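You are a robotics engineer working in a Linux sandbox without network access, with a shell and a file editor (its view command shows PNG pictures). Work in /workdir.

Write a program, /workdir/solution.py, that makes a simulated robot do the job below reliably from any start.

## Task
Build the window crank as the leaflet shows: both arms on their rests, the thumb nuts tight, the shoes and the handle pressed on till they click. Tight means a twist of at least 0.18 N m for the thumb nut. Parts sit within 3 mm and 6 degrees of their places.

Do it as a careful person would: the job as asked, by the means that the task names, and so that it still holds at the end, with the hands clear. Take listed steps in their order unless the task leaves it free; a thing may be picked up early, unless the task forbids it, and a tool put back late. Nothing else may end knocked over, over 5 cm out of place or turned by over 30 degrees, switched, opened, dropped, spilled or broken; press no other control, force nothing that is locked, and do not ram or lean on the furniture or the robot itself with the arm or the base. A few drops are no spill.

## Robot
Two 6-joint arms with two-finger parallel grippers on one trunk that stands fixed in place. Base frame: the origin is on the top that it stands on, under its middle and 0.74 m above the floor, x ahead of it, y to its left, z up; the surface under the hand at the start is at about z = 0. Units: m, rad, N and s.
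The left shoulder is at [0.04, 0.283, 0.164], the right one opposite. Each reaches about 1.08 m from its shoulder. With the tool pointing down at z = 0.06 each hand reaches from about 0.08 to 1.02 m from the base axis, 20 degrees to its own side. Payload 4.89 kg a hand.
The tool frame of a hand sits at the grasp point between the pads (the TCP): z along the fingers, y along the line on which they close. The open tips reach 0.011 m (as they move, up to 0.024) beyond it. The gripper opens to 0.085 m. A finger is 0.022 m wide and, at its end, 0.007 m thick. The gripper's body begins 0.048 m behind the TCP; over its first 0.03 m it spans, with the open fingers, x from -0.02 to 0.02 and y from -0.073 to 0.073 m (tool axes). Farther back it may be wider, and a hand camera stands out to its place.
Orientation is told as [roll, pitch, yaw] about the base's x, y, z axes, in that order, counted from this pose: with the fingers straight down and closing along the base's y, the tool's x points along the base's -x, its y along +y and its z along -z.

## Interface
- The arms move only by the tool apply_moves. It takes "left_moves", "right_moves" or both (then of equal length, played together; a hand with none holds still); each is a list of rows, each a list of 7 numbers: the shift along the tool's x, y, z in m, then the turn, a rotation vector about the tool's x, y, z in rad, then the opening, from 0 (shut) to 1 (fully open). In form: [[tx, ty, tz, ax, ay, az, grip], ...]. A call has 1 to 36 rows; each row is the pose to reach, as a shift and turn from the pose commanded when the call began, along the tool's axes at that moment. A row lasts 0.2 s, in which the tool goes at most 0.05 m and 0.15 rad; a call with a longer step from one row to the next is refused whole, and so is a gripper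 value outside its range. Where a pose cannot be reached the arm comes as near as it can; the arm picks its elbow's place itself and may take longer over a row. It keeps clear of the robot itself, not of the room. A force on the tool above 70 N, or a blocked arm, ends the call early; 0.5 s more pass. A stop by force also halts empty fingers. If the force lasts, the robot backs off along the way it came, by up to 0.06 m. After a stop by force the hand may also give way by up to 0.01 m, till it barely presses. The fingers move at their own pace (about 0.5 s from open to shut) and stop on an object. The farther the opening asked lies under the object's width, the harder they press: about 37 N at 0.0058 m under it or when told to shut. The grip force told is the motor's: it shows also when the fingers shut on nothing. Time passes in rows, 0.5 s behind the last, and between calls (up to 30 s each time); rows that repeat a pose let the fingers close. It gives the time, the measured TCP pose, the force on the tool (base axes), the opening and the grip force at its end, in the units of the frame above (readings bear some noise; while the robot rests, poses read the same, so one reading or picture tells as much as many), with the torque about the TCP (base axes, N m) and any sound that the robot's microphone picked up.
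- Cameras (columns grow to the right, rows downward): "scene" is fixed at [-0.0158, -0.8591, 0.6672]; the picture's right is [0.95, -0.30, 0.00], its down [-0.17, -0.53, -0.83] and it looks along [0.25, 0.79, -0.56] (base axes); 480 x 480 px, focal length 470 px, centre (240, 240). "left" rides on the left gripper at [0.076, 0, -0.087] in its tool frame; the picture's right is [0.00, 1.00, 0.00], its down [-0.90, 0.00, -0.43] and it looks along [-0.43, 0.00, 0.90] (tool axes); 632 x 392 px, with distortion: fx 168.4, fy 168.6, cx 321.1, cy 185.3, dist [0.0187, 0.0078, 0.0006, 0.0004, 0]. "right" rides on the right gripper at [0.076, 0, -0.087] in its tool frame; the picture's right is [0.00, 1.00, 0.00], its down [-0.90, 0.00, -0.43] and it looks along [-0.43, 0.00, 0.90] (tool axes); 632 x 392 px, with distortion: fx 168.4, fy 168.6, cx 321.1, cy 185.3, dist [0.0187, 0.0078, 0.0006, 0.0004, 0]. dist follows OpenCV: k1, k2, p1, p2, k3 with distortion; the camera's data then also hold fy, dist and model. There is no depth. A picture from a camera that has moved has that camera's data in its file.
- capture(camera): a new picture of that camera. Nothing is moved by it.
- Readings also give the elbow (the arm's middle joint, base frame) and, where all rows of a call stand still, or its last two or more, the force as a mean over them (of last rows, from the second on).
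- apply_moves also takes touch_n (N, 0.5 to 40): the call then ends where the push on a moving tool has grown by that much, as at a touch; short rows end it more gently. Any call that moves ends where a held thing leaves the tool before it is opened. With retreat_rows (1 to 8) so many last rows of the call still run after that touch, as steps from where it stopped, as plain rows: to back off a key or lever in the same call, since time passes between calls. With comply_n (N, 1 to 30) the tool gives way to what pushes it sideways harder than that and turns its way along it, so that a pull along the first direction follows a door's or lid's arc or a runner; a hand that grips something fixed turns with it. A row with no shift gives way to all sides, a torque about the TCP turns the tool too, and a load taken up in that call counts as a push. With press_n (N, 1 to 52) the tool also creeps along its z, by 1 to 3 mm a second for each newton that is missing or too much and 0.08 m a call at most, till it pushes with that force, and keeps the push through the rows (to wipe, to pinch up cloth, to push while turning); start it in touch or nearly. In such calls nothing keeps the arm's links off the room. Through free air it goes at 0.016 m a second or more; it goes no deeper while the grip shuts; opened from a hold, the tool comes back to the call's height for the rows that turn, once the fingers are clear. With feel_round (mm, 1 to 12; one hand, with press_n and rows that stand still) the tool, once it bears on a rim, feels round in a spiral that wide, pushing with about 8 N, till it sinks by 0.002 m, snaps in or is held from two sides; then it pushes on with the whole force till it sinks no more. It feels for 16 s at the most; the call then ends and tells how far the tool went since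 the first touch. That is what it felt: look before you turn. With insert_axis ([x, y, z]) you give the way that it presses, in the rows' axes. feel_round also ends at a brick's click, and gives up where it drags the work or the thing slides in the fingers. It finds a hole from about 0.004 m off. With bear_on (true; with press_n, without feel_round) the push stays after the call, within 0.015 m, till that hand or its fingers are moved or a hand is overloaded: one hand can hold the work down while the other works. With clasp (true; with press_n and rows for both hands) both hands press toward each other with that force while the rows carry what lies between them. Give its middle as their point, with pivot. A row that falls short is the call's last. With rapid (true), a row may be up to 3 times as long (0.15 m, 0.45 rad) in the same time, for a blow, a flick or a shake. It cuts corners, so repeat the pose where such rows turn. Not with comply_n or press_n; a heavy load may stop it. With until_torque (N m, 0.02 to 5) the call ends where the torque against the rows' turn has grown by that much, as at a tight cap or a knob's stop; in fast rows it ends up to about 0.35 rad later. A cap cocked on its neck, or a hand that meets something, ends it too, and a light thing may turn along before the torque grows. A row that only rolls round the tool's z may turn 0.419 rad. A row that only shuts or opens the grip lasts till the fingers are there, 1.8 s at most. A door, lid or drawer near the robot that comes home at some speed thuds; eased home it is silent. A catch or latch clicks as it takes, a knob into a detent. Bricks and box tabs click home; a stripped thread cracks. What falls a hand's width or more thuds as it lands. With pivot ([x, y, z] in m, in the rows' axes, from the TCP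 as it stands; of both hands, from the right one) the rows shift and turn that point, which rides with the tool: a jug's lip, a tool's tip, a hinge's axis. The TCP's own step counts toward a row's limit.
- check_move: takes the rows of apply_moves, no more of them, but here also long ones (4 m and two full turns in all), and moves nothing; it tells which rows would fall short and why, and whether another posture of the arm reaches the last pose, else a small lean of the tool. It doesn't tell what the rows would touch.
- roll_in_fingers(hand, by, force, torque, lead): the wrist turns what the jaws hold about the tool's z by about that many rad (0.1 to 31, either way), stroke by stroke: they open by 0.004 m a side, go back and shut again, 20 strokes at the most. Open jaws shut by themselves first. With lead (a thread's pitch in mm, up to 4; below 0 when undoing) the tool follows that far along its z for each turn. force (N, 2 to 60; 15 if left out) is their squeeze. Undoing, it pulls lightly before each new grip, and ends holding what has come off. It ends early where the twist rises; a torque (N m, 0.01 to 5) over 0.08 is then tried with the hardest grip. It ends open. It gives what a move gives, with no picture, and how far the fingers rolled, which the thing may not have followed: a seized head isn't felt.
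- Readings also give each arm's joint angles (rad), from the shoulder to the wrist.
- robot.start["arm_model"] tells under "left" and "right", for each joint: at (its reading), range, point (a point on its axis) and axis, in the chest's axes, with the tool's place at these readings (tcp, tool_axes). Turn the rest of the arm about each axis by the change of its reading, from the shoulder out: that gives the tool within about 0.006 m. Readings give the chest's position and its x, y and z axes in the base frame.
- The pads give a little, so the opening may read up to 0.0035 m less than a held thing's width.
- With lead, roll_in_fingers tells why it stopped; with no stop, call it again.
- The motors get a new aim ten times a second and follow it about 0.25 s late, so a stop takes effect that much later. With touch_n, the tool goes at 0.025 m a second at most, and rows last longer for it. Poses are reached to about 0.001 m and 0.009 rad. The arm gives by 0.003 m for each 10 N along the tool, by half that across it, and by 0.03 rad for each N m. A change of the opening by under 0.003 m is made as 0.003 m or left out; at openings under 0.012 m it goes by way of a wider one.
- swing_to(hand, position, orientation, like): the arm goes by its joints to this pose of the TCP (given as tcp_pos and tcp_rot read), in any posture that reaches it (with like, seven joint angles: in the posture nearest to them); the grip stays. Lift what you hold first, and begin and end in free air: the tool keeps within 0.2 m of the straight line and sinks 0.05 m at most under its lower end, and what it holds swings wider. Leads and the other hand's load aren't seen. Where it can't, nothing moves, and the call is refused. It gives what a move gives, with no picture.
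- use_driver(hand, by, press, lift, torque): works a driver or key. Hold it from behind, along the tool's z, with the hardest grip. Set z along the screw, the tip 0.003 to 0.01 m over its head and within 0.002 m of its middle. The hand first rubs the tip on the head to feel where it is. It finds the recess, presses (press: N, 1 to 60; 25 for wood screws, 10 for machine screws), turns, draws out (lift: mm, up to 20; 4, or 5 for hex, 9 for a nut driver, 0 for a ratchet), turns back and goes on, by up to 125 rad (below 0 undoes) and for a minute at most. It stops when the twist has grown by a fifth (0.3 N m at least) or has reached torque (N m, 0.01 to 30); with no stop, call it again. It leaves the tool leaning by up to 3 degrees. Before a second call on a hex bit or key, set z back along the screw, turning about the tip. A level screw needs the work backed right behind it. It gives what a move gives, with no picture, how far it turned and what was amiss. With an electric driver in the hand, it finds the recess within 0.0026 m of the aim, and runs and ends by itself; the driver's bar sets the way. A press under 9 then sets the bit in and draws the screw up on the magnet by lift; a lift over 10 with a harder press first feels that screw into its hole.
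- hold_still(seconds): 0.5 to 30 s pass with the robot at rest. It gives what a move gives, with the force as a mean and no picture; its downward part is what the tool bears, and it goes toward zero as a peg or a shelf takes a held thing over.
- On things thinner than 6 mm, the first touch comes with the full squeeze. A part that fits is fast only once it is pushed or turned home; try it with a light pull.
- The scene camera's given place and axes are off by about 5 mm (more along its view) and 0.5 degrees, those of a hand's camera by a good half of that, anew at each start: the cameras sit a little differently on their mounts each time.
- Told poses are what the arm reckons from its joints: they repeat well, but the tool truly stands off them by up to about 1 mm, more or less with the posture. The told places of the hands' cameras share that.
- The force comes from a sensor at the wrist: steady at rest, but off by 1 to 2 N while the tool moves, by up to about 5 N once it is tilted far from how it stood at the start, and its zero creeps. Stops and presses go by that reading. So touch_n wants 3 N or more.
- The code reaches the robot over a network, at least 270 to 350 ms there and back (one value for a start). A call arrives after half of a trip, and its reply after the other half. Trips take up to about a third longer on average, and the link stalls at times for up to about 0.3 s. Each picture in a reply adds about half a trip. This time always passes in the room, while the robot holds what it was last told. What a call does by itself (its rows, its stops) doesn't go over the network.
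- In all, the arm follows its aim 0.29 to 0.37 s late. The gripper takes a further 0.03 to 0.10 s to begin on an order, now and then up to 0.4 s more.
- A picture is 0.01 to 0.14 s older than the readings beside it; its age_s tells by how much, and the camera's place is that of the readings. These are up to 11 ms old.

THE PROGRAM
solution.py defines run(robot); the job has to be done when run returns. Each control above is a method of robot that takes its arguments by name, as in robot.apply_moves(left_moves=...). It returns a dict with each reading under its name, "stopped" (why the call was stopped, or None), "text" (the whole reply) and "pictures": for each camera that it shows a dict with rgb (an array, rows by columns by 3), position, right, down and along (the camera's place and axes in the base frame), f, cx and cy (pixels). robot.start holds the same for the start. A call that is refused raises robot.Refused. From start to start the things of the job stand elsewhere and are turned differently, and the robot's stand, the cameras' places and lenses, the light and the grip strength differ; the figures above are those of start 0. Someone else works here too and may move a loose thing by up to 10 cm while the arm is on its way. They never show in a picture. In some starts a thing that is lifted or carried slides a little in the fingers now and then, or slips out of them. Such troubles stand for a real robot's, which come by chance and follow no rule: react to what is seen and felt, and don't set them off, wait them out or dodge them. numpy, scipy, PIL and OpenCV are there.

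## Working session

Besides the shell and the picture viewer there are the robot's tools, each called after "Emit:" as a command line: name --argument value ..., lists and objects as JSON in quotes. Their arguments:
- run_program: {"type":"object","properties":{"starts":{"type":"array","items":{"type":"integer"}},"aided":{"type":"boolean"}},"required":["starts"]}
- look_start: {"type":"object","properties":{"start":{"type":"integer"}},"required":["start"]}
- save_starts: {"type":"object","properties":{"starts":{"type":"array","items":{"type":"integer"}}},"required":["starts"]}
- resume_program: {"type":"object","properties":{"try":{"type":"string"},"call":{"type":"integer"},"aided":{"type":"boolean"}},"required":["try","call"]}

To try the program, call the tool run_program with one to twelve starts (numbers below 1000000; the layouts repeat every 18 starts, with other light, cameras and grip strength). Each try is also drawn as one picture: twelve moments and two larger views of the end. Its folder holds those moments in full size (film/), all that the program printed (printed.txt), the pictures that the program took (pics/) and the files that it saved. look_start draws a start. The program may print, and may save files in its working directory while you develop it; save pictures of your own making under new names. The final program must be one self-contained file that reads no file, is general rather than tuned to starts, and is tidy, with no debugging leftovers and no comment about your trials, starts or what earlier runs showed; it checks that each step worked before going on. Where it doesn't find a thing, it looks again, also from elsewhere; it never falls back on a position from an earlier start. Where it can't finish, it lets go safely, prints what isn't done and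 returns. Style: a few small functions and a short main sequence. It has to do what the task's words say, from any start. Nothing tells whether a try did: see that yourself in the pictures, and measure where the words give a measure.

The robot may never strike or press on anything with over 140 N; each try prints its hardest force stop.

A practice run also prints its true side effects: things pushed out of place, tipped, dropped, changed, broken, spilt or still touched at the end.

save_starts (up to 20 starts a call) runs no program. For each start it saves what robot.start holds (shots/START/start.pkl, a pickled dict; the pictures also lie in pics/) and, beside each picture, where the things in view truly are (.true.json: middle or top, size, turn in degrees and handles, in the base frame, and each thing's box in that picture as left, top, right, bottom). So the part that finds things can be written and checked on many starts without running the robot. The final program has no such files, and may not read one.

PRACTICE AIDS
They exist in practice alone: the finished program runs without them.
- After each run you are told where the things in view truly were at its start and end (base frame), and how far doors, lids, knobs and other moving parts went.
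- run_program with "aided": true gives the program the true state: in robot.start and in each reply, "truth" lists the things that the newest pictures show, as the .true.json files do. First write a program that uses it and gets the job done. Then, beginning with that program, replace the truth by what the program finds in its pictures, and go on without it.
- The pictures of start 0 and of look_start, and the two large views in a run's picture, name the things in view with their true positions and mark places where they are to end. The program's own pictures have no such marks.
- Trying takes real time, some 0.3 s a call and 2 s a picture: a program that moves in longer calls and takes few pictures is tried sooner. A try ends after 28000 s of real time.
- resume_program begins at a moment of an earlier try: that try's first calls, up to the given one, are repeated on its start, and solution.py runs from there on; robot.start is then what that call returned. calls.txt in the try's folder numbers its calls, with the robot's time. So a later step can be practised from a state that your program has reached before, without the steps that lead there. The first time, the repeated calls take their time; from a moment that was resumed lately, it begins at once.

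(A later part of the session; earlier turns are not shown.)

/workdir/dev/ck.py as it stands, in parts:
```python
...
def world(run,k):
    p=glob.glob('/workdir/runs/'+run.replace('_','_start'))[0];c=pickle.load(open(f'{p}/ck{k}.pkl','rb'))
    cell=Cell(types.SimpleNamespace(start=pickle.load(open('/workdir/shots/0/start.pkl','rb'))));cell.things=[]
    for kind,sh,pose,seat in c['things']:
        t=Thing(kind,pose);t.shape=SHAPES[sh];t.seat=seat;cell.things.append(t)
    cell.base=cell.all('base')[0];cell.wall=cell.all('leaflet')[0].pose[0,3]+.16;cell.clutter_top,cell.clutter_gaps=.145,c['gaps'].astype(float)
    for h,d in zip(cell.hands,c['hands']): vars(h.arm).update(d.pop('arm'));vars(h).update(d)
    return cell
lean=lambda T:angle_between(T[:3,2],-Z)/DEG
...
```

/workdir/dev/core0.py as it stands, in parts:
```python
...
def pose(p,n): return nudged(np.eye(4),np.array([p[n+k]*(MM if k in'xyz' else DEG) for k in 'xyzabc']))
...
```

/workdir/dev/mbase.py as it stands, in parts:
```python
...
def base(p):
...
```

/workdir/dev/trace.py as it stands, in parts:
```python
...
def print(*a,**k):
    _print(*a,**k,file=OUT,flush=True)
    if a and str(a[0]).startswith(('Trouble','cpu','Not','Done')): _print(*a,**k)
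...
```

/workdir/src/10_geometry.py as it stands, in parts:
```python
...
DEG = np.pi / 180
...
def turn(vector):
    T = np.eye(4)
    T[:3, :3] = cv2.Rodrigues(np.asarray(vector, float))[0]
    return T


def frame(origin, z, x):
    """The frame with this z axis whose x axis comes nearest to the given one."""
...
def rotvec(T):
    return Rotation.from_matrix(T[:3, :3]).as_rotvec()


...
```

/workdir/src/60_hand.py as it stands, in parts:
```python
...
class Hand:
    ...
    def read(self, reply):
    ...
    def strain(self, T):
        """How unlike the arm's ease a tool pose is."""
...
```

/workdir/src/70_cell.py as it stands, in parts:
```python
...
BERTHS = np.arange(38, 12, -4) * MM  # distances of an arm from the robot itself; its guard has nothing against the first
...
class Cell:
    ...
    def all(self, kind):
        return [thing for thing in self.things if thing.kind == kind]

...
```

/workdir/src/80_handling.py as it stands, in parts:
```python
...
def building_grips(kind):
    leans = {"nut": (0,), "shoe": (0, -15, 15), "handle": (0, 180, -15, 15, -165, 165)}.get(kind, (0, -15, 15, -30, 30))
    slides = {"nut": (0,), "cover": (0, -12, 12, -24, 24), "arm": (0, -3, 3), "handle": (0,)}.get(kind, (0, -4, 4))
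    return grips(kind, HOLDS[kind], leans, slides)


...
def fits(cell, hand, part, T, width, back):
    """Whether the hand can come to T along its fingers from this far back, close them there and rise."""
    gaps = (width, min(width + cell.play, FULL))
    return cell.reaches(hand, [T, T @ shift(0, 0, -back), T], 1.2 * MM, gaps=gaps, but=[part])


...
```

```bash
cd /workdir && ./ty 047_139 "== step 15" 60 190; cat dev/ck.py
```

```text
== step 15 at call 534
handle
 #540 inspect handle True [ 178.8 -610.6 18.4] tilt0 5s ERR[ 0.3 0.1 -0.6] t90/0
 plan handle 0s None
 plan handle 0s right cost0.2 lean0/0 goal[ 193.5 -794.2 10. ] tilt0
 #544 refit handle d[ 0.1 0.1 -0.1] r[0. 0. 0.1] s0.55 ERR[ 0.4 0.2 -0.7] t90/0
 #548 refit handle held d[ 0.2 0.1 -0. ] r[-0.1 -0.4 0. ] s0.50 ERR[-0.4 -0.1 0.5] t90/0
 #561 inspect handle True [ 193.5 -795.1 9.4] tilt0 4s ERR[ 0.2 -0.1 -0.6] t90/0
 plan handle 0s None
 plan handle 0s right cost0.1 lean0/0 goal[ 253.5 -824.2 10. ] tilt0
 #565 refit handle d[ 0.2 -0.1 0. ] r[-0. -0. -0.] s0.65 ERR[ 0.3 -0.2 -0.5] t90/0
 #569 refit handle held d[-0.2 0.4 -0. ] r[ 0. -0.4 -0.2] s0.53 ERR[-0.3 -0.2 0.4] t90/0
 #582 inspect handle True [ 252.9 -824.6 9.4] tilt0 5s ERR[ 0.6 -0.6 -0.6] t90/0
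 plan handle 0s None
 plan handle 0s right cost0.1 lean0/0 goal[ 425.5 -810.6 10. ] tilt0
 #586 refit handle d[ 0.1 -0.1 -0. ] r[-0. 0. -0.1] s0.65 ERR[ 0.6 -0.8 -0.6] t90/0
 #590 refit handle held d[ 0. -0.4 -0. ] r[ 0. -0.4 -0.3] s0.51 ERR[-0.6 0.4 0.4] t90/0
 #603 inspect handle True [ 424.8 -811.3 9.6] tilt0 4s ERR[ 0.4 0.2 -0.4] t90/0
 plan handle 0s None
 plan handle 0s right cost0.3 lean0/0 goal[ 455.5 -750.6 10. ] tilt0
 #607 refit handle d[0.4 0.3 0. ] r[-0. -0. -0.6] s0.61 ERR[ 0.8 0.2 -0.4] t90/0
 #611 refit handle held d[-0.1 0. -0. ] r[ 0. -0.1 -0.6] s0.51 ERR[-0.1 1. 0.3] t90/0
 #624 inspect handle True [ 455.3 -750.5 9.4] tilt0 5s ERR[-0.2 -0.5 -0.6] t90/0
 plan handle 0s None
 plan handle 0s right cost0.0 lean0/0 goal[ 496.7 -782.8 10. ] tilt0
 #628 refit handle d[ 0.4 0.2 -0.1] r[0. 0. 1.] s0.70 ERR[ 0.3 0.3 -0.7] t90/0
 #632 refit handle held d[ 0.4 -0.9 0. ] r[-0.1 0. -1.1] s0.55 ERR[-0.5 -0.3 0.7] t90/0
 #645 inspect handle True [ 496.8 -782.6 9.5] tilt0 4s ERR[ 0. -0.1 -0.5] t90/0
 plan handle 0s None
 plan handle 0s right cost0.1 lean0/0 goal[ 496.7 -722.8 10. ] tilt0
 #649 refit handle d[ 0.6 -0.1 -0. ] r[ 0. -0. 0.] s0.71 ERR[ 0.7 -0.2 -0.6] t90/0
 #653 refit handle held d[-0.3 -0.7 -0. ] r[-0.1 0.1 -0.6] s0.62 ERR[-1. 0.1 0.7] t90/0
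 #656 apply r {} p[ 492.7 -752.4 55.2] f[-0.9 -2.5 -0.5] o0.0 stopped in row 8 (right hand): the held thing left the tool
Trouble: the handle slipped out of the fingers h2.77 h2.74
 #680 HUNT handle True b[406.8 216.3 9.7] 18s ERR[ 0.1 0. -1. ] t90/4
 #686 inspect handle True [ 495.1 -721.4 9.5] tilt0 5s ERR[ 0.2 0.1 -0.5] t90/0
 plan handle 0s right cost0.3 lean15/15 goal[ 243.5 -334.6 79.6] tilt0
 #690 refit handle d[ 0.3 -0.4 0.1] r[ 0. -0. 0.5] s0.71 ERR[ 0.8 -0.4 -0.5] t90/0
 #694 refit handle held d[ 0.4 0. -0. ] r[-0. 0.1 -0.7] s0.64 ERR[-1.3 0.3 0.9] t89/0
Trouble: there is no clear way for the right hand
 #699 HOLD handle x22 d[-1.1 0.4 2. ] r[-0.3 -0.8 0.8] ev22>34 ERR[-1.5 -0.1 2.5] t90/15 1s
 #714 inspect handle True [ 494.1 -719.8 9.5] tilt0 5s ERR[-0.3 -0.2 -0.5] t90/0
 plan handle 0s right cost0.3 lean15/15 goal[ 243.5 -334.8 79.6] tilt0
 #718 refit handle d[-1.1 -0.5 -0. ] r[ 0. -0. -0.7] s0.02 ERR[-51.9 -14.6 -0.5] t90/0
Trouble: the handle is no longer where it was
 #733 inspect handle True [ 547.1 -706.2 9.4] tilt0 6s ERR[-0.5 0.2 -0.6] t90/0
 plan handle 0s right cost0.3 lean15/15 goal[ 243.4 -334.8 79.5] tilt0
 #737 refit handle d[ 0.4 -0.4 0.1] r[ 0. -0. 0.4] s0.75 ERR[ 0.2 -0.3 -0.5] t90/0
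 #741 refit handle held d[-0.1 -1. -0. ] r[ 0. -0. -0.7] s0.63 ERR[-1. 0.3 0.7] t89/0
Trouble: there is no clear way for the right hand
 #746 HOLD handle x22 d[-1. 0.6 1.7] r[ 0.1 -0.4 0.7] ev12>37 ERR[-1.1 0.9 1.5] t89/15 1s
 #749 apply r {'touch_n': 5} p[ 537.2 -729.7 33.3] f[-1.4 -1.9 -0.2] o6.8 stopped in row 10 (right hand): touch
 #761 inspect handle True [ 545.4 -704.6 9.5] tilt0 4s ERR[ 0.5 -0.4 -0.5] t90/0
 plan handle 0s right cost0.3 lean15/15 goal[ 243.6 -334.6 79.5] tilt0
 #765 refit handle d[ 0.7 -0.5 0.1] r[0. 0. 0.] s0.71 ERR[ 1.2 -0.9 -0.4] t90/0
 #769 refit handle held d[ 0.3 -0.6 -0. ] r[-0. 0. -0.9] s0.62 ERR[-1.2 0.5 0.7] t89/0
Trouble: there is no clear way for the right hand
 #774 HOLD handle x23 d[-0.5 0.2 0.6] r[-0.2 -0.1 0.8] ev20>30 ERR[-1.1 0.6 1.2] t89/15 1s
 #789 inspect handle True [ 544.7 -703.6 9.5] tilt0 4s ERR[ 0.3 -0.5 -0.5] t90/0
 plan handle 0s right cost0.3 lean15/15 goal[ 243.3 -334.4 79.4] tilt0
exec(open('/workdir/dev/show.py').read().split("if __name__")[0])
def world(run,k):
    p=glob.glob('/workdir/runs/'+run.replace('_','_start'))[0];c=pickle.load(open(f'{p}/ck{k}.pkl','rb'))
    cell=Cell(types.SimpleNamespace(start=pickle.load(open('/workdir/shots/0/start.pkl','rb'))));cell.things=[]
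    for kind,sh,pose,seat in c['things']:
        t=Thing(kind,pose);t.shape=SHAPES[sh];t.seat=seat;cell.things.append(t)
    cell.base=cell.all('base')[0];cell.wall=cell.all('leaflet')[0].pose[0,3]+.16;cell.clutter_top,cell.clutter_gaps=.145,c['gaps'].astype(float)
    for h,d in zip(cell.hands,c['hands']): vars(h.arm).update(d.pop('arm'));vars(h).update(d)
    return cell
lean=lambda T:angle_between(T[:3,2],-Z)/DEG
def truth(e):
    t=e.get('truth')
    while isinstance(t,dict): t=t.get('things') or list(t.values())[0]
    return t or []
```

```bash
cd /workdir && cat > /tmp/h1.py <<'E'
exec(open('/workdir/dev/ck.py').read())
np.set_printoptions(suppress=True,precision=1,linewidth=170)
cell=world('047_139',15)
print('base',cell.base.pose[:3,3]*1e3,rotvec(cell.base.pose)[2]/DEG)
for t in cell.things: print(t.kind,t.middle*1e3,round(rotvec(t.pose)[2]/DEG))
h=cell.all('handle')[0]
hanging=frame([0,-0.052,0.08],X,-Z)
goals=[cell.base.pose@hanging@turn(r*DEG*Y) for r in (-90,90,-75,75,-60,60)]
for berth in BERTHS:
    cell.berth=berth
    print('berth',berth)
    for hand in cell.hands:
        for gi,g in enumerate(building_grips('handle')):
            ok=[k for k,goal in enumerate(goals) if hand.strain(goal@g.tool)<np.inf and fits(cell,hand,h,goal@g.tool,g.width,.025)]
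            T=h.pose@g.tool
            src=hand.strain(T)<np.inf and T[2,2]<-.45 and fits(cell,hand,h,T,g.width,.035)
            if (ok or src) and berth in (BERTHS[0],BERTHS[3],BERTHS[-1]) and gi%3==0: print(' ',hand.side,gi,round(g.cost,1),'lean',round(lean(T)),'src',src,'goals',ok)
E
./py /tmp/h1.py 2>&1 | tail -70; for s in 31 67 85 121; do d=$(ls -d runs/*_start$s | tail -1); echo $d; grep -A6 "== step 15" $d/trace.txt | grep plan | cut -c1-120; done
```

```text
nut [ 293.1 -368.8  111. ] 57
worm [ 279.7 -336.4   79.6] -93
berth 0.038
  left 0 -0.0 lean 0 src False goals [0]
  left 3 1.6 lean 0 src False goals [0]
  left 6 0.4 lean 0 src False goals [0]
  left 9 1.2 lean 180 src False goals [1, 3, 5]
  left 12 2.8 lean 180 src False goals [1, 3, 5]
  left 15 1.6 lean 180 src False goals [1, 3, 5]
  left 18 0.5 lean 15 src False goals [0, 2]
  left 24 2.0 lean 15 src False goals [0, 2]
  left 27 1.3 lean 165 src False goals [1, 3, 5]
  left 30 2.5 lean 165 src False goals [1, 3, 5]
  left 33 3.0 lean 165 src False goals [1, 3, 5]
  right 9 1.2 lean 180 src False goals [3, 5]
  right 12 2.8 lean 180 src False goals [3, 5]
  right 15 1.6 lean 180 src False goals [3, 5]
  right 21 0.3 lean 15 src True goals []
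  right 27 1.3 lean 165 src False goals [1, 3, 5]
  right 30 2.5 lean 165 src False goals [1, 3, 5]
  right 33 3.0 lean 165 src False goals [1, 3, 5]
berth 0.034
berth 0.03
berth 0.026000000000000002
  left 0 -0.0 lean 0 src False goals [0]
  left 3 1.6 lean 0 src False goals [0]
  left 6 0.4 lean 0 src False goals [0]
  left 9 1.2 lean 180 src False goals [1, 3, 5]
  left 12 2.8 lean 180 src False goals [1, 3, 5]
  left 15 1.6 lean 180 src False goals [1, 3, 5]
  left 18 0.5 lean 15 src False goals [0, 2]
  left 24 2.0 lean 15 src False goals [0, 2]
  left 27 1.3 lean 165 src False goals [1, 3, 5]
  left 30 2.5 lean 165 src False goals [1, 3, 5]
  left 33 3.0 lean 165 src False goals [1, 3, 5]
  right 9 1.2 lean 180 src False goals [3, 5]
  right 12 2.8 lean 180 src False goals [3, 5]
  right 15 1.6 lean 180 src False goals [3, 5]
  right 18 0.5 lean 15 src False goals [0]
  right 21 0.3 lean 15 src True goals []
  right 24 2.0 lean 15 src False goals [0]
  right 27 1.3 lean 165 src False goals [1, 3, 5]
  right 30 2.5 lean 165 src False goals [1, 3, 5]
  right 33 3.0 lean 165 src False goals [1, 3, 5]
berth 0.022
berth 0.018000000000000002
berth 0.014
  left 0 -0.0 lean 0 src False goals [0]
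  left 3 1.6 lean 0 src False goals [0]
  left 6 0.4 lean 0 src False goals [0]
  left 9 1.2 lean 180 src False goals [1, 3, 5]
  left 12 2.8 lean 180 src False goals [1, 3, 5]
  left 15 1.6 lean 180 src False goals [1, 3, 5]
  left 18 0.5 lean 15 src False goals [0, 2, 4]
  left 24 2.0 lean 15 src False goals [0, 2, 4]
  left 27 1.3 lean 165 src False goals [1, 3, 5]
  left 30 2.5 lean 165 src False goals [1, 3, 5]
  left 33 3.0 lean 165 src False goals [1, 3, 5]
  right 0 -0.0 lean 0 src True goals []
  right 3 1.6 lean 0 src True goals []
  right 6 0.4 lean 0 src True goals []
  right 9 1.2 lean 180 src False goals [1, 3, 5]
  right 12 2.8 lean 180 src False goals [1, 3, 5]
  right 15 1.6 lean 180 src False goals [1, 3, 5]
  right 18 0.5 lean 15 src False goals [0]
  right 21 0.3 lean 15 src True goals []
  right 24 2.0 lean 15 src False goals [0]
  right 27 1.3 lean 165 src False goals [1, 3, 5]
  right 30 2.5 lean 165 src False goals [1, 3, 5]
  right 33 3.0 lean 165 src False goals [1, 3, 5]
runs/008_start31
runs/025_start67
runs/029_start85
  plan handle 0s None
  plan handle 0s right cost0.2 lean0/0 goal[ 193.5 -825.7   10. ] tilt0
runs/037_start121grep: runs/008_start31/trace.txt: No such file or directory
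```

```bash
cd /workdir && ls runs/047_start139/film | head -20; ls runs/047_start139/ | head -40
```

```text
00_0s.png
01_73s.png
02_120s.png
03_214s.png
04_311s.png
05_489s.png
06_674s.png
07_1119s.png
08_1316s.png
09_1628s.png
10_1909s.png
11_2308s.png
calls.txt
ck1.pkl
ck10.pkl
ck11.pkl
ck12.pkl
ck13.pkl
ck14.pkl
ck15.pkl
ck2.pkl
ck3.pkl
ck4.pkl
ck5.pkl
ck6.pkl
ck7.pkl
ck8.pkl
ck9.pkl
film
film.png
log.pkl
pics
printed.txt
solution.py
trace.txt
```

View /workdir/runs/047_start139/film/06_674s.png

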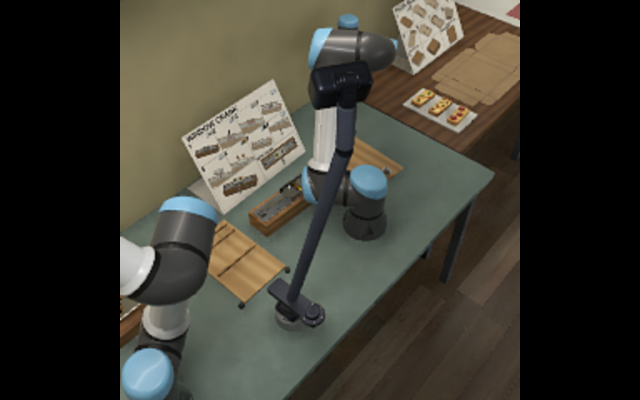

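```bash
cd /workdir && ./py /tmp/h1.py 2>&1 | head -22; grep -A14 "== step 15" runs/029_start85/trace.txt | cut -c1-140; grep -c . runs/037_start121/trace.txt; tail -5 runs/037_start121/trace.txt | cut -c1-150; for d in runs/04[0-7]_start*; do echo $d $(grep -A80 "== step 15" $d/trace.txt | grep -c "plan handle .*None"); done | awk '$2>0'
```

```text
base [ 294.7 -337.3   -0.5] -93.38946775447886
foot [ 60.1 420.   15. ] 0
foot [  60.1 -420.    15. ] 0
base [ 294.8 -337.3   55.4] -93
leaflet [ 590.  -335.3   90.4] -89
board [279.2 -25.8   4.8] -89
board [ 264.5 -643.6    3.4] -93
arm [ 290.3 -423.7   84. ] -93
arm [ 300.4 -250.8   83.7] 86
bushing [ 293.  -368.8   71. ] -63
bushing [ 296.7 -305.9   71. ] -93
shoe [ 304.7 -181.4   90. ] 86
shoe [ 286.6 -493.1   90.3] -93
cover [ 294.9 -337.3   90.5] -93
handle [ 154. -636.   18.] -90
nut [ 296.8 -305.9  111. ] 42
nut [ 293.1 -368.8  111. ] 57
worm [ 279.7 -336.4   79.6] -93
berth 0.038
  left 0 -0.0 lean 0 src False goals [0]
  left 3 1.6 lean 0 src False goals [0]
  left 6 0.4 lean 0 src False goals [0]
== step 15 at call 493
handle
 #500 inspect handle True [ 178.5 -612.8   18.1] tilt0 2s ERR[ 0.  -1.1 -0.9] t90/0
  plan handle 0s None
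  plan handle 0s right cost0.2 lean0/0 goal[ 193.5 -825.7   10. ] tilt0
  #504 refit handle d[-0.2 -0.   0.1] r[-0.   0.   0.1] s0.59 ERR[-0.1 -1.1 -0.8] t90/0
  #508 refit handle held d[ 0.1  0.1 -0. ] r[-0.2 -0.5 -0.5] s0.50 ERR[0.2 0.4 0.5] t90/1
  #509 picked o18.8
 #521 inspect handle True [ 193.2 -826.2    9.1] tilt0 2s ERR[ 0.6 -0.4 -0.9] t90/0
  plan handle 0s None
  plan handle 0s right cost0.0 lean0/0 goal[ 243.1 -822.2   10. ] tilt0
  #525 refit handle d[ 0.4 -0.   0.1] r[-0.   0.  -0.2] s0.65 ERR[ 0.9 -0.6 -0.7] t90/0
  #529 refit handle held d[ 0.6 -0.1 -0. ] r[-0.1  0.1 -0.9] s0.46 ERR[ 0.4 -0.3  0.8] t89/0
  #530 picked o6.9
  #532 apply r {} p[ 219.9 -844.9   90.8] f[-0.1 -0.2  0.5] o0.0 stopped in row 7 (right hand): the held thing left the tool
217
  File "solution.py", line 1810, in attempt
    raise Trouble(f"it failed {tries} times")
<run_path>.Trouble: it failed 7 times

cpu 243 calls 722
runs/041_start126 1
runs/042_start141 1
runs/047_start139 6
runs/047_start144 1grep: runs/043_start137/trace.txt: No such file or directory
```

```bash
cd /workdir && cat src/40_view.py src/47_stray.py
```

```text
# ---------------------------------------------------------------- pictures

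MOUNT = frame([0.0762, 0, -0.0865], [-0.4305, 0, 0.9026], Y)
TONES = np.array([[0.33, 0.34, 0.33], [1, -1, 0], [0.5, 0.5, -1]], np.float32)
MATERIALS = ("table", "wood", "brass", "grey", "white", "black")


def hues(rgb):
    """Brightness, redness and blueness, as logarithms."""
    r, g, b = np.log(cv2.GaussianBlur(rgb.astype(np.float32), (0, 0), 0.7) + 4).transpose(2, 0, 1)
    return g, r - g, b - g


def table_hue(views, points):
    """The greenest common hue that the views show at the points; all other hues are taken against it."""
    found = [sample(np.dstack(hues(view.picture["rgb"])[1:]), view.project(points[view.sees(points)])[None])[0] for view in views]
    steps = np.arange(-0.5, 0.3, 0.01)
    counts = cv2.GaussianBlur(np.histogram2d(*np.concatenate(found).T, [steps, steps])[0], (0, 0), 1)
    best = np.argmax(counts * np.exp(-15 * np.maximum(steps[:-1, None], -0.2)))
    return steps[list(np.unravel_index(best, counts.shape))] + 0.005


def paint(rgb, table):
    """For each material, how much each pixel looks like it."""
    light, red, blue = hues(rgb)
    red, blue = red - np.float32(table[0]), blue - np.float32(table[1])

    def near(r, b, r_range, b_range):
        return np.exp(-((red - r) / r_range) ** 4 - ((blue - b) / b_range) ** 4)

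    table, wood, grey = near(0, 0, 0.045, 0.07), near(0.35, -0.27, 0.14, 0.2), near(0.115, 0.03, 0.065, 0.14)
    ground = table + wood + np.float32(1e-3)
    light = light - cv2.blur(light * ground, (41, 41)) / cv2.blur(ground, (41, 41))
    white = np.clip(0.5 + (light + 0.1) / 0.3, 0, 1)
    black = np.clip(0.5 - (light + 0.2) / 0.3, 0, 1) * near(0.11, 0.03, 0.09, 0.17)
    brass = np.clip(0.5 - (blue + 0.55) / 0.15, 0, 1)
    return dict(zip(MATERIALS, (table, wood, brass, grey, grey * white, black)))


def sample(image, pixels):
    return cv2.remap(image, np.atleast_3d(pixels).astype(np.float32), None, cv2.INTER_LINEAR)


class View:
    """A picture of a hand's camera, with the balls that fill the robot's arms at that moment."""

    def __init__(self, picture, hand, balls):
        self.picture, self.hand, self.balls = picture, hand, balls
        self.tool = frame(picture["position"], picture["along"], picture["right"]) @ inv(MOUNT)
        self.blockers = [(gripper_shape(hand.opening), self.tool)]

    def among(self, things):
        """Names the things that may hide what is looked for next."""
        self.blockers[1:] = [(thing.shape, thing.pose) for thing in things if "board" not in thing.kind]
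        return self

    def slopes(self):
        tones = cv2.GaussianBlur(cv2.transform(self.picture["rgb"].astype(np.float32), TONES), (0, 0), 0.8)
        return np.dstack([cv2.Sobel(tones, -1, *way, scale=1 / 8) for way in ((1, 0), (0, 1))])

    def faint(self):
        """The slope that an edge needs to stand out from the grain."""
        return 4 + 1.5 * np.median(np.abs(self.slopes[::3, ::3, 0]))

    def materials(self):
        return paint(self.picture["rgb"], self.hand.table_hue)

    @property
    def camera(self):
        return self.tool @ self.hand.mount

    @property
    def eye(self):
        return self.camera[:3, 3]

    def project(self, points):
        lens = self.picture
        x, y, z = np.moveaxis(carry(inv(self.camera), points), -1, 0)
        x, y = np.array([x, y]) / np.maximum(z, 1e-3)
        k1, k2, p1, p2, k3 = lens["dist"]
        r2 = np.minimum(x * x + y * y, 9)
        gain = 1 + r2 * (k1 + r2 * (k2 + r2 * k3))
        return np.stack([lens["f"] * (x * gain + 2 * p1 * x * y + p2 * (r2 + 2 * x * x)) + lens["cx"] - 0.5,
                         lens["fy"] * (y * gain + 2 * p2 * x * y + p1 * (r2 + 2 * y * y)) + lens["cy"] - 0.5], -1)

    def hidden_by(self, shape, T, points, margin):
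        eye = self.eye
        rays, offset = points - eye, T[:3, 3] - eye
        sideways = offset @ offset - (rays @ offset) ** 2 / (rays * rays).sum(1)
        hidden = sideways < (shape.size + margin) ** 2
        hidden[hidden] = shape.hides(T, points[hidden], eye, margin).any(0)
        return hidden

    def sees(self, points, border=3):
        """Which of the points are in the picture and not behind the robot or a blocker."""
        pixels = self.project(points)
        seen = ((pixels > border) & (pixels < np.array(self.picture["rgb"].shape[1::-1]) - 1 - border)).all(1)
        for shape, T in self.blockers:
            seen[seen] = ~self.hidden_by(shape, T, points[seen], 1.5 * MM)
        rays, spans = (points[seen] - self.eye).astype(np.float32), self.balls[:, :3] - self.eye
        far = np.linalg.norm(rays, axis=1, keepdims=True)
        grazing = np.sqrt(np.maximum((spans * spans).sum(1) - self.balls[:, 3] ** 2, 0))
        seen[seen] = ~((rays / far @ spans.T.astype(np.float32) > grazing) & (far > grazing - 0.03)).any(1)
        return seen

    def edges(self, shape, T, reach):
        """Looks for the shape's edges within reach pixels of where they should be. For each point: its place,
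        the pixels that it moves across its edge for a shift, the pixels that it is off, and the edge's clarity."""
        points, tangents = shape.edges(T, self.eye)
        keep = self.sees(points, reach + 2)
        keep[keep] = ~shape.hides(T, points[keep], self.eye).any(0)
        points, tangents = points[keep], tangents[keep]
        if not len(points):
            return points, points, np.zeros(0), np.zeros(0)
        pixels = self.project(points)
        rates = (self.project(points[:, None] + 1e-5 * np.eye(3)) - pixels[:, None]) / 1e-5
        normals = np.einsum("ni,nij->nj", tangents, rates) @ [[0, 1], [-1, 0]]
        normals /= np.linalg.norm(normals, axis=1, keepdims=True) + 1e-9
        offsets = np.arange(-reach - 0.5, reach + 0.6, 0.5)
        slopes = sample(self.slopes, pixels[:, None] + offsets[:, None] * normals[:, None])
        across = slopes[..., :3] * normals[:, None, :1] + slopes[..., 3:] * normals[:, None, 1:]
        strength = np.linalg.norm(across, axis=2)
        before, here, after = strength[:, :-2], strength[:, 1:-1], strength[:, 2:]
        peaks = np.where((here >= before) & (here >= after), here * np.exp(-(offsets[1:-1] / reach) ** 2), 0)
        best = np.arange(len(points)), peaks.argmax(1)
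        before, here, after = before[best], here[best], after[best]
        misses = offsets[best[1] + 1] + np.clip(0.25 * (before - after) / np.minimum(before - 2 * here + after, -1e-6), -0.25, 0.25)
        square = np.minimum(here ** 2 / ((slopes[best[0], best[1] + 1] ** 2).sum(1) + 1e-6) / 0.8, 1)
        clarity = (peaks[best] > 0) * square * here ** 2 / (here ** 2 + self.faint ** 2)
        return points, np.einsum("nij,nj->ni", rates, normals), misses, clarity


def fit(shape, start, views, leeway, reaches=(4, 2.5, 1.5, 1.5), axes=np.eye(3), calibrate=False):
    """The pose near start at which the shape's edges lie on those of the views. Leeway is how far it may be off
    along and about the axes, in mm and degrees. With calibrate the camera's mount is corrected as well."""
    T, hand = start, views[0].hand
    scale = np.repeat([MM, DEG], 3)
    prior = np.zeros((12, 12))
    prior[:6, :6] = np.kron(np.eye(2), axes.T) / (np.array(leeway) * scale)[:, None]
    prior[6:, 6:] = np.diag(1 / (np.array([3, 3, 4, 0.4, 0.4, 0.4]) * scale))
    count = 12 if calibrate else 6
    for reach in reaches:
        rows, misses, weights = [], [], []
        for view in views:
            points, rates, miss, clarity = view.edges(shape, T, reach)
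            R = view.camera[:3, :3]
            rows.append(np.c_[rates, np.cross(points - T[:3, 3], rates), -rates @ R, -np.cross(points - view.eye, rates) @ R])
            misses.append(miss)
            weights.append(clarity * min(1, 60 / max(len(miss), 1)) / 0.4 ** 2)
        rows, misses, weights = np.concatenate(rows)[:, :count], np.concatenate(misses), np.concatenate(weights)
        stiffness = (prior.T @ prior)[:count, :count]
        strain = np.r_[difference(T, start), difference(inv(MOUNT) @ hand.mount, np.eye(4))][:count]
        step = np.zeros(count)
        for _ in range(4):
            weighted = rows.T * (weights / (1 + ((misses - rows @ step) * 3 / reach) ** 2))
            step = np.linalg.solve(weighted @ rows + stiffness, weighted @ misses - stiffness @ strain)
        T = nudged(T, step[:6])
        if calibrate:
            hand.mount = hand.mount @ nudged(np.eye(4), step[6:])
    return T


def support(shape, T, views):
    """For each edge point in sight, from 0 to 1, how well the views bear it out."""
    found = [view.edges(shape, T, 1.5) for view in views]
    return np.concatenate([clarity * np.exp(-(misses / 0.8) ** 2) for _, _, misses, clarity in found])


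def evidence(shape, T, views):
    return (support(shape, T, views) - 0.35).sum()




# ---------------------------------------------------------------- finding a part that has fallen and may lie anyhow

def on_table(view, points):
    """Where the rays from the view's eye through the points meet the table."""
    eye = view.eye.astype(points.dtype)
    return eye[:2] - (points - eye)[..., :2] * (eye[2] / np.minimum(points[..., 2:] - eye[2], -0.01))


def new_edges(view, known):
    """For each pixel, how clearly it lies on an edge that no known thing has."""
    strength = np.linalg.norm(view.slopes, axis=2)
    ridges = cv2.morphologyEx(strength, cv2.MORPH_TOPHAT, np.ones((5, 5))) ** 2
    edges = ridges / (ridges + (0.6 * view.faint) ** 2)
    for thing in known:
        points = view.among(other for other in known if other is not thing).edges(thing.shape, thing.pose, 1.5)[0]
        for pixel in view.project(points).round().astype(int).tolist():
            cv2.circle(edges, pixel, 2, 0, -1)
    return edges


def traces(view, materials, known, grid):
    """How much the view shows of each material, and of edges to them, that no known thing accounts for: as layers
    over a grid of points on the table."""
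    patches = [cv2.morphologyEx(view.materials[material], cv2.MORPH_OPEN, np.ones((3, 3))) for material in materials]
    edges = new_edges(view, known) * cv2.dilate(sum(patches), np.ones((5, 5)))
    layers = sample(np.dstack([*(patch - 0.4 for patch in patches), edges]).astype(np.float32), view.project(grid))
    for thing in known:
        for solid, hidden in zip(thing.shape.solids, thing.shape.hides(thing.pose, grid.reshape(-1, 3), view.eye, 2 * MM)):
            if solid.material in materials:
                layers[hidden.reshape(grid.shape[:2]), materials.index(solid.material)] = 0
    return layers * top_view(view, grid, [thing for thing in known if thing.kind == "leaflet"], 8 * MM)[1][..., None]


class Spoor:
    """Scores many poses of a part at once, by how much of what is new in the views they account for."""

    def __init__(self, kind, views, known, centre, radius, open_ground, dice):
        shape, self.kind, self.views, self.known = SHAPES[kind], kind, views, known
        materials = sorted({solid.material for solid in shape.solids})
        areas = np.cumsum([np.sort(solid.half)[1:].prod() for solid in shape.solids])
        solids = [shape.solids[k] for k in np.searchsorted(areas, np.linspace(0.01, 0.99, 40) * areas[-1])]
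        inside = [carry(solid.place, solid.half * dice.uniform(-0.8, 0.8, 3)) for solid in solids]
        self.points = np.r_[inside, shape.points[np.linspace(0, len(shape.points) - 1, 60).astype(int)]] - middle_of(kind)
        self.layers = [materials.index(solid.material) for solid in solids] + [len(materials)] * 60
        areas = [window(on_table(view, centre), 1.5 * (radius + shape.size) + 0.04) for view in views]
        self.corners = [GROUND[area][0, 0, :2].astype(np.float32) for area in areas]
        self.maps = self.sharp = [traces(view, materials, known, GROUND[area]) * open_ground[area][..., None]
                                  for view, area in zip(views, areas)]

    def blur(self, width):
        self.maps = [cv2.GaussianBlur(layers, (0, 0), width / PITCH) for layers in self.sharp]

    def __call__(self, turns, middles):
        points = (self.points @ turns.as_matrix().transpose(0, 2, 1) + middles[:, None]).astype(np.float32)
        found = sum(sample(layers, (on_table(view, points) - corner)[..., ::-1] / PITCH)
                    for view, corner, layers in zip(self.views, self.corners, self.maps))
        return 2.5 * found[:, range(100), self.layers].mean(1) / len(self.views) - 20 * np.maximum(-points[..., 2].min(1), 0)

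    def best(self, poses, leeway):
        """The best of the poses once they are fitted to the edges, after its score. None may lie within a known thing."""
        shape, middle, views = SHAPES[self.kind], middle_of(self.kind), [view.among(self.known) for view in self.views]
        for reaches, kept in (((4,), 15), ((3, 2, 1.5), 1)):
            poses = np.array([fit(shape, T, views, leeway, reaches) for T in poses])
            scores = self(Rotation.from_matrix(poses[:, :3, :3]), poses[:, :3, :3] @ middle + poses[:, :3, 3])
            for k, T in enumerate(poses):
                found, inside = support(shape, T, views), carry(T, self.points[:40] + middle) + MM * Z
                scores[k] += 2 * found.sum() / max(len(found), 0.4 * len(views) * len(shape.points))
                scores[k] -= sum(np.mean(thing.shape.clearance(thing.pose, inside) == 0) for thing in self.known)
            poses = poses[np.argsort(-scores)[:kept]]
        return scores.max(), poses[0]


def climb(spoor, centre, radius, dice):
    """The best turns and middles near centre: they start by chance and climb while the blur goes out of the views."""
    turns = Rotation.from_quat(dice.normal(size=(12000, 4)))
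    middles = dice.uniform(np.maximum(centre - radius, [-1, -1, 0]), np.minimum(centre + radius, [1, 1, 0.14]), (len(turns), 3))
    levers = 1.5 * np.sqrt(spoor.points.var(0).sum() - spoor.points.var(0))
    for blur, rounds, kept in ((8 * MM, 4, 3000), (4 * MM, 20, 800), (2 * MM, 50, 250), (1 * MM, 60, 60)):
        spoor.blur(blur)
        scores = spoor(turns, middles)
        for _ in range(rounds):
            spins, slides = blur * np.exp(dice.normal(-0.5, 0.8, (2, len(scores), 1))) * dice.normal(size=(2, len(scores), 3))
            gains = np.maximum(spoor(turns * Rotation.from_rotvec(spins / levers), middles + slides) - scores, 0)
            taken = gains[:, None] > 0
            turns, middles, scores = turns * Rotation.from_rotvec(taken * spins / levers), middles + taken * slides, scores + gains
        best = np.argsort(-scores)[:kept]
        turns, middles = turns[best], middles[best]
    return turns, middles


def right_side(kind, T, views):
    """The pose with the worm's z axis upward, or with that side of a flat part up which the views show."""
    if kind == "worm":
        return frame(T[:3, 3], Z - T[2, 1] * T[:3, 1], np.cross(T[:3, 1], Z))
    if kind in TELLS:
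        marks, flip = TELLS[kind]
        return max((T, T @ flip), key=lambda T: sum((view.edges(marks, T, 1.5)[3] - 0.3).sum() for view in views))
    return T


def stray_pose(kind, views, known, centre, radius, open_ground, dice):
    """The pose within radius of centre, at any tilt and height, at which the views look most like the kind,
    after its score."""
    spoor = Spoor(kind, views, known, centre, radius, open_ground, dice)
    turns, middles = climb(spoor, centre, radius, dice)
    poses = [shift(place) @ turn(vector) @ shift(-middle_of(kind)) for vector, place in zip(turns.as_rotvec(), middles)]
    if kind in TELLS:
        poses = [T if T[2, 2] > 0 else T @ TELLS[kind][1] for T in poses]
    else:
        poses += [T @ turn(np.pi * X) for T in poses[:20]]
    found = [spoor.best(poses, (2, 2, 2, 6, 6, 6))]
    if kind in ROUND:
        found.append(spoor.best([shift(place) @ lie for place in middles[:10] for lie in LIES[kind]], (3, 3, 3, 1, 1, 1)))
    score, T = max(found, key=lambda pair: pair[0])
    return score, right_side(kind, T, [view.among(known) for view in views])
```

```bash
cd /workdir && cat src/75_scout.py; grep -n "sits\|== step\|Trouble\|INJ" runs/047_start148/trace.txt | tail -32 | cut -c1-130
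```

```text
# ---------------------------------------------------------------- getting to know the bench

LIKENESS = {"base": 0.3, "leaflet": 0.3, "board": 0.3, "cover": 0.55, "arm": 0.55, "worm": 0.5, "handle": 0.65,
            "nut": 0.4, "bushing": 0.45, "shoe": 0.42}


def survey(cell, hand, side):
    """Pictures of one side of the bench from above the leaflet's height."""
    views, x = [], cell.dice.uniform(0.33, 0.38)
    for y in (0.1, 0.38, 0.66):
        with contextlib.suppress(NoWay):
            cell.travel(hand, upright([x, side * y, 0.33]) @ turn(12 * DEG * Y))
            views.append(cell.look(hand))
    cell.park(hand)
    if not views:
        raise NoWay(f"the {hand.side} hand cannot look over the bench")
    hand.table_hue = table_hue(views, GROUND[:270:3, ::3].reshape(-1, 3))
    return views


def best_sighting(cell, kind, views, radius, centre=None, but=()):
    """The best likeness of the kind in the views, near the given centre or else below each camera, with its pose."""
    found = [sighting(kind, view, cell.besides(*but), view.eye if centre is None else centre, radius, cell.clutter_gaps > 0.01)
             for view in views]
    return max(found, key=lambda pair: pair[0])


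def fit_sliding(shape, poses, views, along, across=0):
    """The best fit from the poses, slid by up to so many mm along and across a long thing."""
    poses = [T @ shift(x * MM, y * MM, 0) for T in poses for x in range(-along, along + 1, 8) for y in range(-across, across + 1, 12)]
    for reaches, kept in (((4,), 12), ((4, 3, 2), 1)):
        poses = [fit(shape, T, views, (6, 8, 0.1, 0.1, 0.1, 3), reaches) for T in poses]
        poses = sorted(poses, key=lambda T: -evidence(shape, T, views))[:kept]
    return poses[0]


def find_fixture(cell, kind, views, radius, centre=None):
    """Adds the base, a board or the leaflet. Little of the leaflet shows, so all sightings of it are tried."""
    sighted = sorted((best_sighting(cell, kind, [view], radius, centre) for view in views), key=lambda pair: -pair[0])
    rivals, across, sureness = (len(views), 12, 0.32) if kind == "leaflet" else (1, 0, 0.15)
    poses, views = [T for score, T in sighted[:rivals] if score > LIKENESS[kind]], [view.among(cell.things) for view in views]
    T = fit_sliding(SHAPES[kind], poses, views, 72, across) if poses else None
    if T is None or support(SHAPES[kind], T, views).mean() < sureness:
        raise Trouble(f"the {kind} was not found")
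    cell.things.append(Thing(kind, T))
    return cell.things[-1]


def map_clutter(cell, views):
    """Marks as clutter each wide patch that no view shows as bare table and no known thing accounts for."""
    bare = np.zeros(GROUND.shape[:2], bool)
    for view in views:
        maps, seen = top_view(view, GROUND, ())
        bare |= seen & (maps["table"] > 0.5)
    points = GROUND[~bare]
    bare[~bare] = np.min([thing.shape.clearance(thing.pose, points) for thing in cell.things], axis=0) < 0.02
    clutter = cv2.morphologyEx((~bare).astype(np.uint8), cv2.MORPH_OPEN, cv2.getStructuringElement(cv2.MORPH_ELLIPSE, (31, 31)))
    cell.clutter_top, cell.clutter_gaps = 0.145, PITCH * cv2.distanceTransform(1 - clutter, cv2.DIST_L2, 5)


def fit_with_camera(shape, start, views):
    """The shape's pose as the views show it, once the mount of their camera has been corrected to suit them."""
    hand, found = views[0].hand, []
    for x, y in itertools.product((0, -4 * MM, 4 * MM), repeat=2):
        hand.mount = MOUNT @ shift(x, y, 0)
        T = fit_sliding(shape, [start], views, 24)
        T = fit(shape, T, views, (5, 5, 0.5, 0.1, 0.1, 2), (6, 5, 4, 3, 2, 1.5, 1.5), calibrate=True)
        found.append((evidence(shape, T, views), T, hand.mount))
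    _, T, hand.mount = max(found, key=lambda result: result[0])
    return T


def calibrate(cell, hand):
    """Corrects the hand's camera from four views of the base, and notes where this hand sees the base."""
    base, views = cell.base, []
    for reach in (0.18, 0.15, 0.15, 0.15):
        views.append(cell.look_at(carry(base.pose, 0.1 * Z), reach, [hand], views).among(cell.besides(base)))
    T = fit_with_camera(base.shape, base.pose, views)
    if support(base.shape, T, views).mean() < 0.35:
        raise Trouble("the base does not look as it should")
    if hand is cell.hands[0]:
        cell.move_base(T)
    hand.skew = inv(base.pose) @ T


def shows_label(view, T):
    """Whether the view shows the base, taken at about this pose, paler at the label's place than above and below it."""
    T = fit(SHAPES["base"], T, [view], (4, 4, 2, 0.1, 0.1, 1), (5, 3, 2, 1.5))
    points = carry(T, MM * np.array([(x, -45.3, z) for z in range(9, 60, 3) for x in range(55, 150, 4)]))
    redness = np.median(sample(hues(view.picture["rgb"])[1], view.project(points.reshape(17, -1, 3))), axis=1)
    return view.sees(points).mean() > 0.6 and (np.minimum(redness[:-10], redness[10:]) - redness[5:-5]).max() > 0.07


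def face_crank_side(cell):
    """Turns the base's frame so that the side with the label is at -y."""
    sides = sorted((cell.base.pose, cell.base.pose @ turn(np.pi * Z)), key=lambda T: -T[0, 1])
    for (reach, slant), T in itertools.product(((0.22, 0), (0.15, 0.6), (0.15, -0.6)), sides):
        with contextlib.suppress(NoWay):
            view = cell.look_at(carry(T, [0.1, -0.045, 0.033]), reach, facing=T[:3, :3] @ [slant, 1, -0.9])
            if shows_label(view.among(cell.besides(cell.base)), T):
                return cell.move_base(T)
    raise Trouble("the crank side's label was not found")


def notice(cell, views, radius=0.22):
    """Adds the parts that are still missing from the stock and show in the views."""
    for kind, count in STOCK.items():
        while len(cell.all(kind)) < count:
            score, T = best_sighting(cell, kind, views, radius)
            if score < LIKENESS[kind]:
                break
            cell.things.append(Thing(kind, T))


def take_stock(cell, board):
    """Looks over a parts board and around it, and tells from the parts on it where its rails or cradles are."""
    views = [cell.look_at(carry(board.pose, [0, y, 0.01]), 0.27, facing=0.1 * X - Z) for y in (-0.07, 0.07)]
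    board.pose = fit(board.shape, board.pose, [view.among(cell.things) for view in views], (4, 4, 0.1, 0.1, 0.1, 2))
    notice(cell, views)
    for kind, name in (("worm", "worm board"), ("arm", "gear board")):
        for x, y, _ in (carry(inv(board.pose), part.middle) for part in cell.all(kind)):
            if abs(x) < 0.09 and abs(y) < 0.145:
                board.shape, board.pose = SHAPES[name], board.pose @ turn(np.pi * (y < 0) * Z)


def get_to_know(cell):
    for hand in cell.hands:
        hand.glide(shift(0, 0, max(0.0, 0.36 - hand.pose[2, 3])) @ hand.aim)
    views = survey(cell, cell.hands[0], 1) + survey(cell, cell.hands[1], -1)
    cell.things, cell.clutter_gaps = cell.all("foot"), np.ones(GROUND.shape[:2])
    cell.base = find_fixture(cell, "base", views, 0.36)
    for kind, offset, radius in (("leaflet", 0.2 * X, 0.35), ("board", 0.31 * Y, 0.18), ("board", -0.31 * Y, 0.18)):
        find_fixture(cell, kind, views, radius, cell.base.pose[:3, 3] + offset)
    leaflet = cell.all("leaflet")[0]
    cell.wall = leaflet.pose[0, 3] + 0.16
    map_clutter(cell, views)
    face_crank_side(cell)
    for hand in cell.hands:
        calibrate(cell, hand)
    leaflet.pose = fit_sliding(leaflet.shape, [leaflet.pose], [view.among(cell.besides(leaflet)) for view in views], 8, 12)
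    for board in cell.all("board"):
        take_stock(cell, board)
    for kind, count in STOCK.items():
        near = np.mean([part.middle for part in cell.all(kind)] or [cell.base.middle], axis=0)
        search(cell, near, lambda: len(cell.all(kind)) == count, tries=4)


def find_base_again(cell):
    """Looks whether the base has been pushed, and follows it."""
    base, views = cell.base, []
    for _ in range(3):
        views.append(cell.look_at(base.middle, 0.25, [views[0].hand] if views else None, views))
        skew, built = views[0].hand.skew, [thing for thing in cell.things if thing.seat is not None]
        sighted = best_sighting(cell, "base", views, 0.15, base.middle, [base, *built])[1]
        starts = [base.pose @ skew, *(sighted @ turn(a * Z) for a in (0, np.pi) if sighted is not None)]
        for T in (T for T in starts if T[:3, 0] @ base.pose[:3, 0] > 0):
            cell.move_base(T @ inv(skew))
            T = fit_sliding(base.shape, [T], [view.among(cell.besides(base)) for view in views], 24)
            T = fit(base.shape, T, views, (2, 2, 0.3, 0.05, 0.05, 1), (2, 1.5))
            if support(base.shape, T, views).mean() > 0.35:
                return cell.move_base(T @ inv(skew))
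        cell.move_base(starts[0] @ inv(skew))
    raise Trouble("the base was not found again")


def loose(cell, kind):
    return [part for part in cell.all(kind) if part.seat is None]


def search(cell, around, found, tries=99):
    """Looks for missing parts until found() holds, first around the given point, then all over the job's place."""
    spots = [np.array([x, cell.base.pose[1, 3] + y, 0]) for x in (0.16, 0.42) for y in (-0.45, -0.22, 0, 0.22, 0.45)]
    spots = [around * [1, 1, 0], *sorted(spots, key=lambda spot: np.linalg.norm(spot - around))]
    for facing, spot in itertools.islice(itertools.product((-Z, -0.5 * X - Z), spots), tries):
        if not found():
            with contextlib.suppress(NoWay):
                notice(cell, [cell.look_at(spot, 0.28, facing=facing)])
    return found()


def inspect(cell, part):
    """Measures a loose part from close by, following it if it has been moved. Returns whether it was there."""
    kind, looks, views, sighted = part.kind, [], [], []
    for _ in range(7):
        try:
            looks.append(cell.look_at(part.middle, 0.125 + min(part.shape.size, 0.07), [view.hand for view in views[:1]], looks,
                                      -Z if len(looks) > len(views) else None))
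        except NoWay:
            break
        found = (best_sighting(cell, kind, looks[-1:], radius, part.middle, [part]) for radius in (0.03, 0.15))
        T = next((T for score, T in found if score > LIKENESS[kind]), None)
        if T is not None and np.linalg.norm(carry(T, middle_of(kind)) - part.middle) > 0.03:
            part.pose, looks, views, sighted = T, [], [], []
        elif T is not None:
            views.append(looks[-1].among(cell.besides(part)))
            sighted.append(T)
            if len(views) > 1:
                part.pose, part.fallen = measure(kind, views, sighted), False
                plain = abs(part.pose[2, 2]) > np.cos(1 * DEG) and support(part.shape, part.pose, views).mean() > 0.4
                if plain or len(views) > 2:
                    break
        elif len(looks) > 2 * len(views) + 1:
            break
    return len(views) > 1


def hunt(cell, part):
    """Looks for a part that may lie anyhow, on the work or beside it: from afar, then from close by.
    Returns whether it was there."""
    views, centre = [], part.middle * [1, 1, 0] + 0.09 * Z
    for reach, radius, least in ((0.22, 0.16, 0.9), (0.125 + min(part.shape.size, 0.07), 0.05, 1.25)):
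        for k in range(3):
            with contextlib.suppress(NoWay):
                views.append(cell.look_at(centre, reach, [view.hand for view in views[:1]], views[len(views) - k:]))
        score, T = stray_pose(part.kind, views, cell.besides(part), centre, radius, cell.clutter_gaps > 0.01, cell.dice) if views else (0, None)
        print(f"   hunt {part.kind} {score:.2f}")
        if score < least:
            return False
        part.pose = T
        centre = part.middle
    return True


def lies_plainly(part):
    return lowest(part.shape, part.pose) < 0.03 and (part.kind in ROUND or part.pose[2, 2] > np.cos(12 * DEG))


def locate(cell, kind, near):
    """The loose part of the kind that lies nearest to the point, freshly measured."""
    guessed = False
    for _ in range(5):
        if not loose(cell, kind):
            if guessed:
                break
            guessed = not search(cell, near, lambda: loose(cell, kind))
            if guessed:
                cell.things.append(Thing(kind, cell.base.pose @ shift(cell.dice.uniform(-0.15, 0.15), 0, 0)))
            for part in loose(cell, kind):
                part.fallen = True
        part = min(loose(cell, kind), key=lambda part: np.linalg.norm(part.middle - near))
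        hunted = part.fallen and hunt(cell, part)
        if hunted and not lies_plainly(part) or inspect(cell, part) or hunted:
            return part
        cell.things.remove(part)
        near = part.middle
    raise Trouble(f"no loose {kind} was found")
64:   sits bushing [ 1.   0.5 -1. ] [-0.4 -1.3 -0. ] 0.63
65:== step 4 at call 241
77:   sits arm [-1.2 -0.1 -1.7] [ 0.1  0.2 -0.1] 0.68
78:== step 5 at call 273
91:   sits arm [ 0.8  0.  -1.2] [ 0.1 -0.2  0.3] 0.56
92:== step 6 at call 305
105:   sits cover [ 1.   0.1 -0.1] [ 0.2  0.1 -0. ] 0.79
106:== step 7 at call 336
113:  #358 INJECTED drop at row 4
114:Trouble: the nut slipped out of the fingers
136:   sits nut [-1.   0.1  0.5] [-0.   1.3  0. ] 0.77
137:== step 8 at call 438
157:   sits nut [-1.2  0.  -0.3] [ 1.1  0.1 -0. ] 0.77
158:== step 9 at call 499
161:== step 10 at call 511
164:== step 11 at call 521
171:  #543 INJECTED drop at row 7
172:Trouble: the shoe slipped out of the fingers
174:   sits shoe [-1.7  1.1 -1.4] [-0.1  0.1 -0. ] 0.36
175:== step 12 at call 552
181:Trouble: the shoe did not click
186:Trouble: the shoe did not click
191:Trouble: the shoe did not click
196:Trouble: the shoe did not click
209:Trouble: the arm does not lie straight on its rest
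214:Trouble: the shoe did not click
227:Trouble: the arm does not lie straight on its rest
240:Trouble: the arm does not lie straight on its rest
245:Trouble: the shoe did not click
256:Trouble: the shoe did not click
262:    raise Trouble(f"it failed {tries} times")
263:<run_path>.Trouble: it failed 10 times
```

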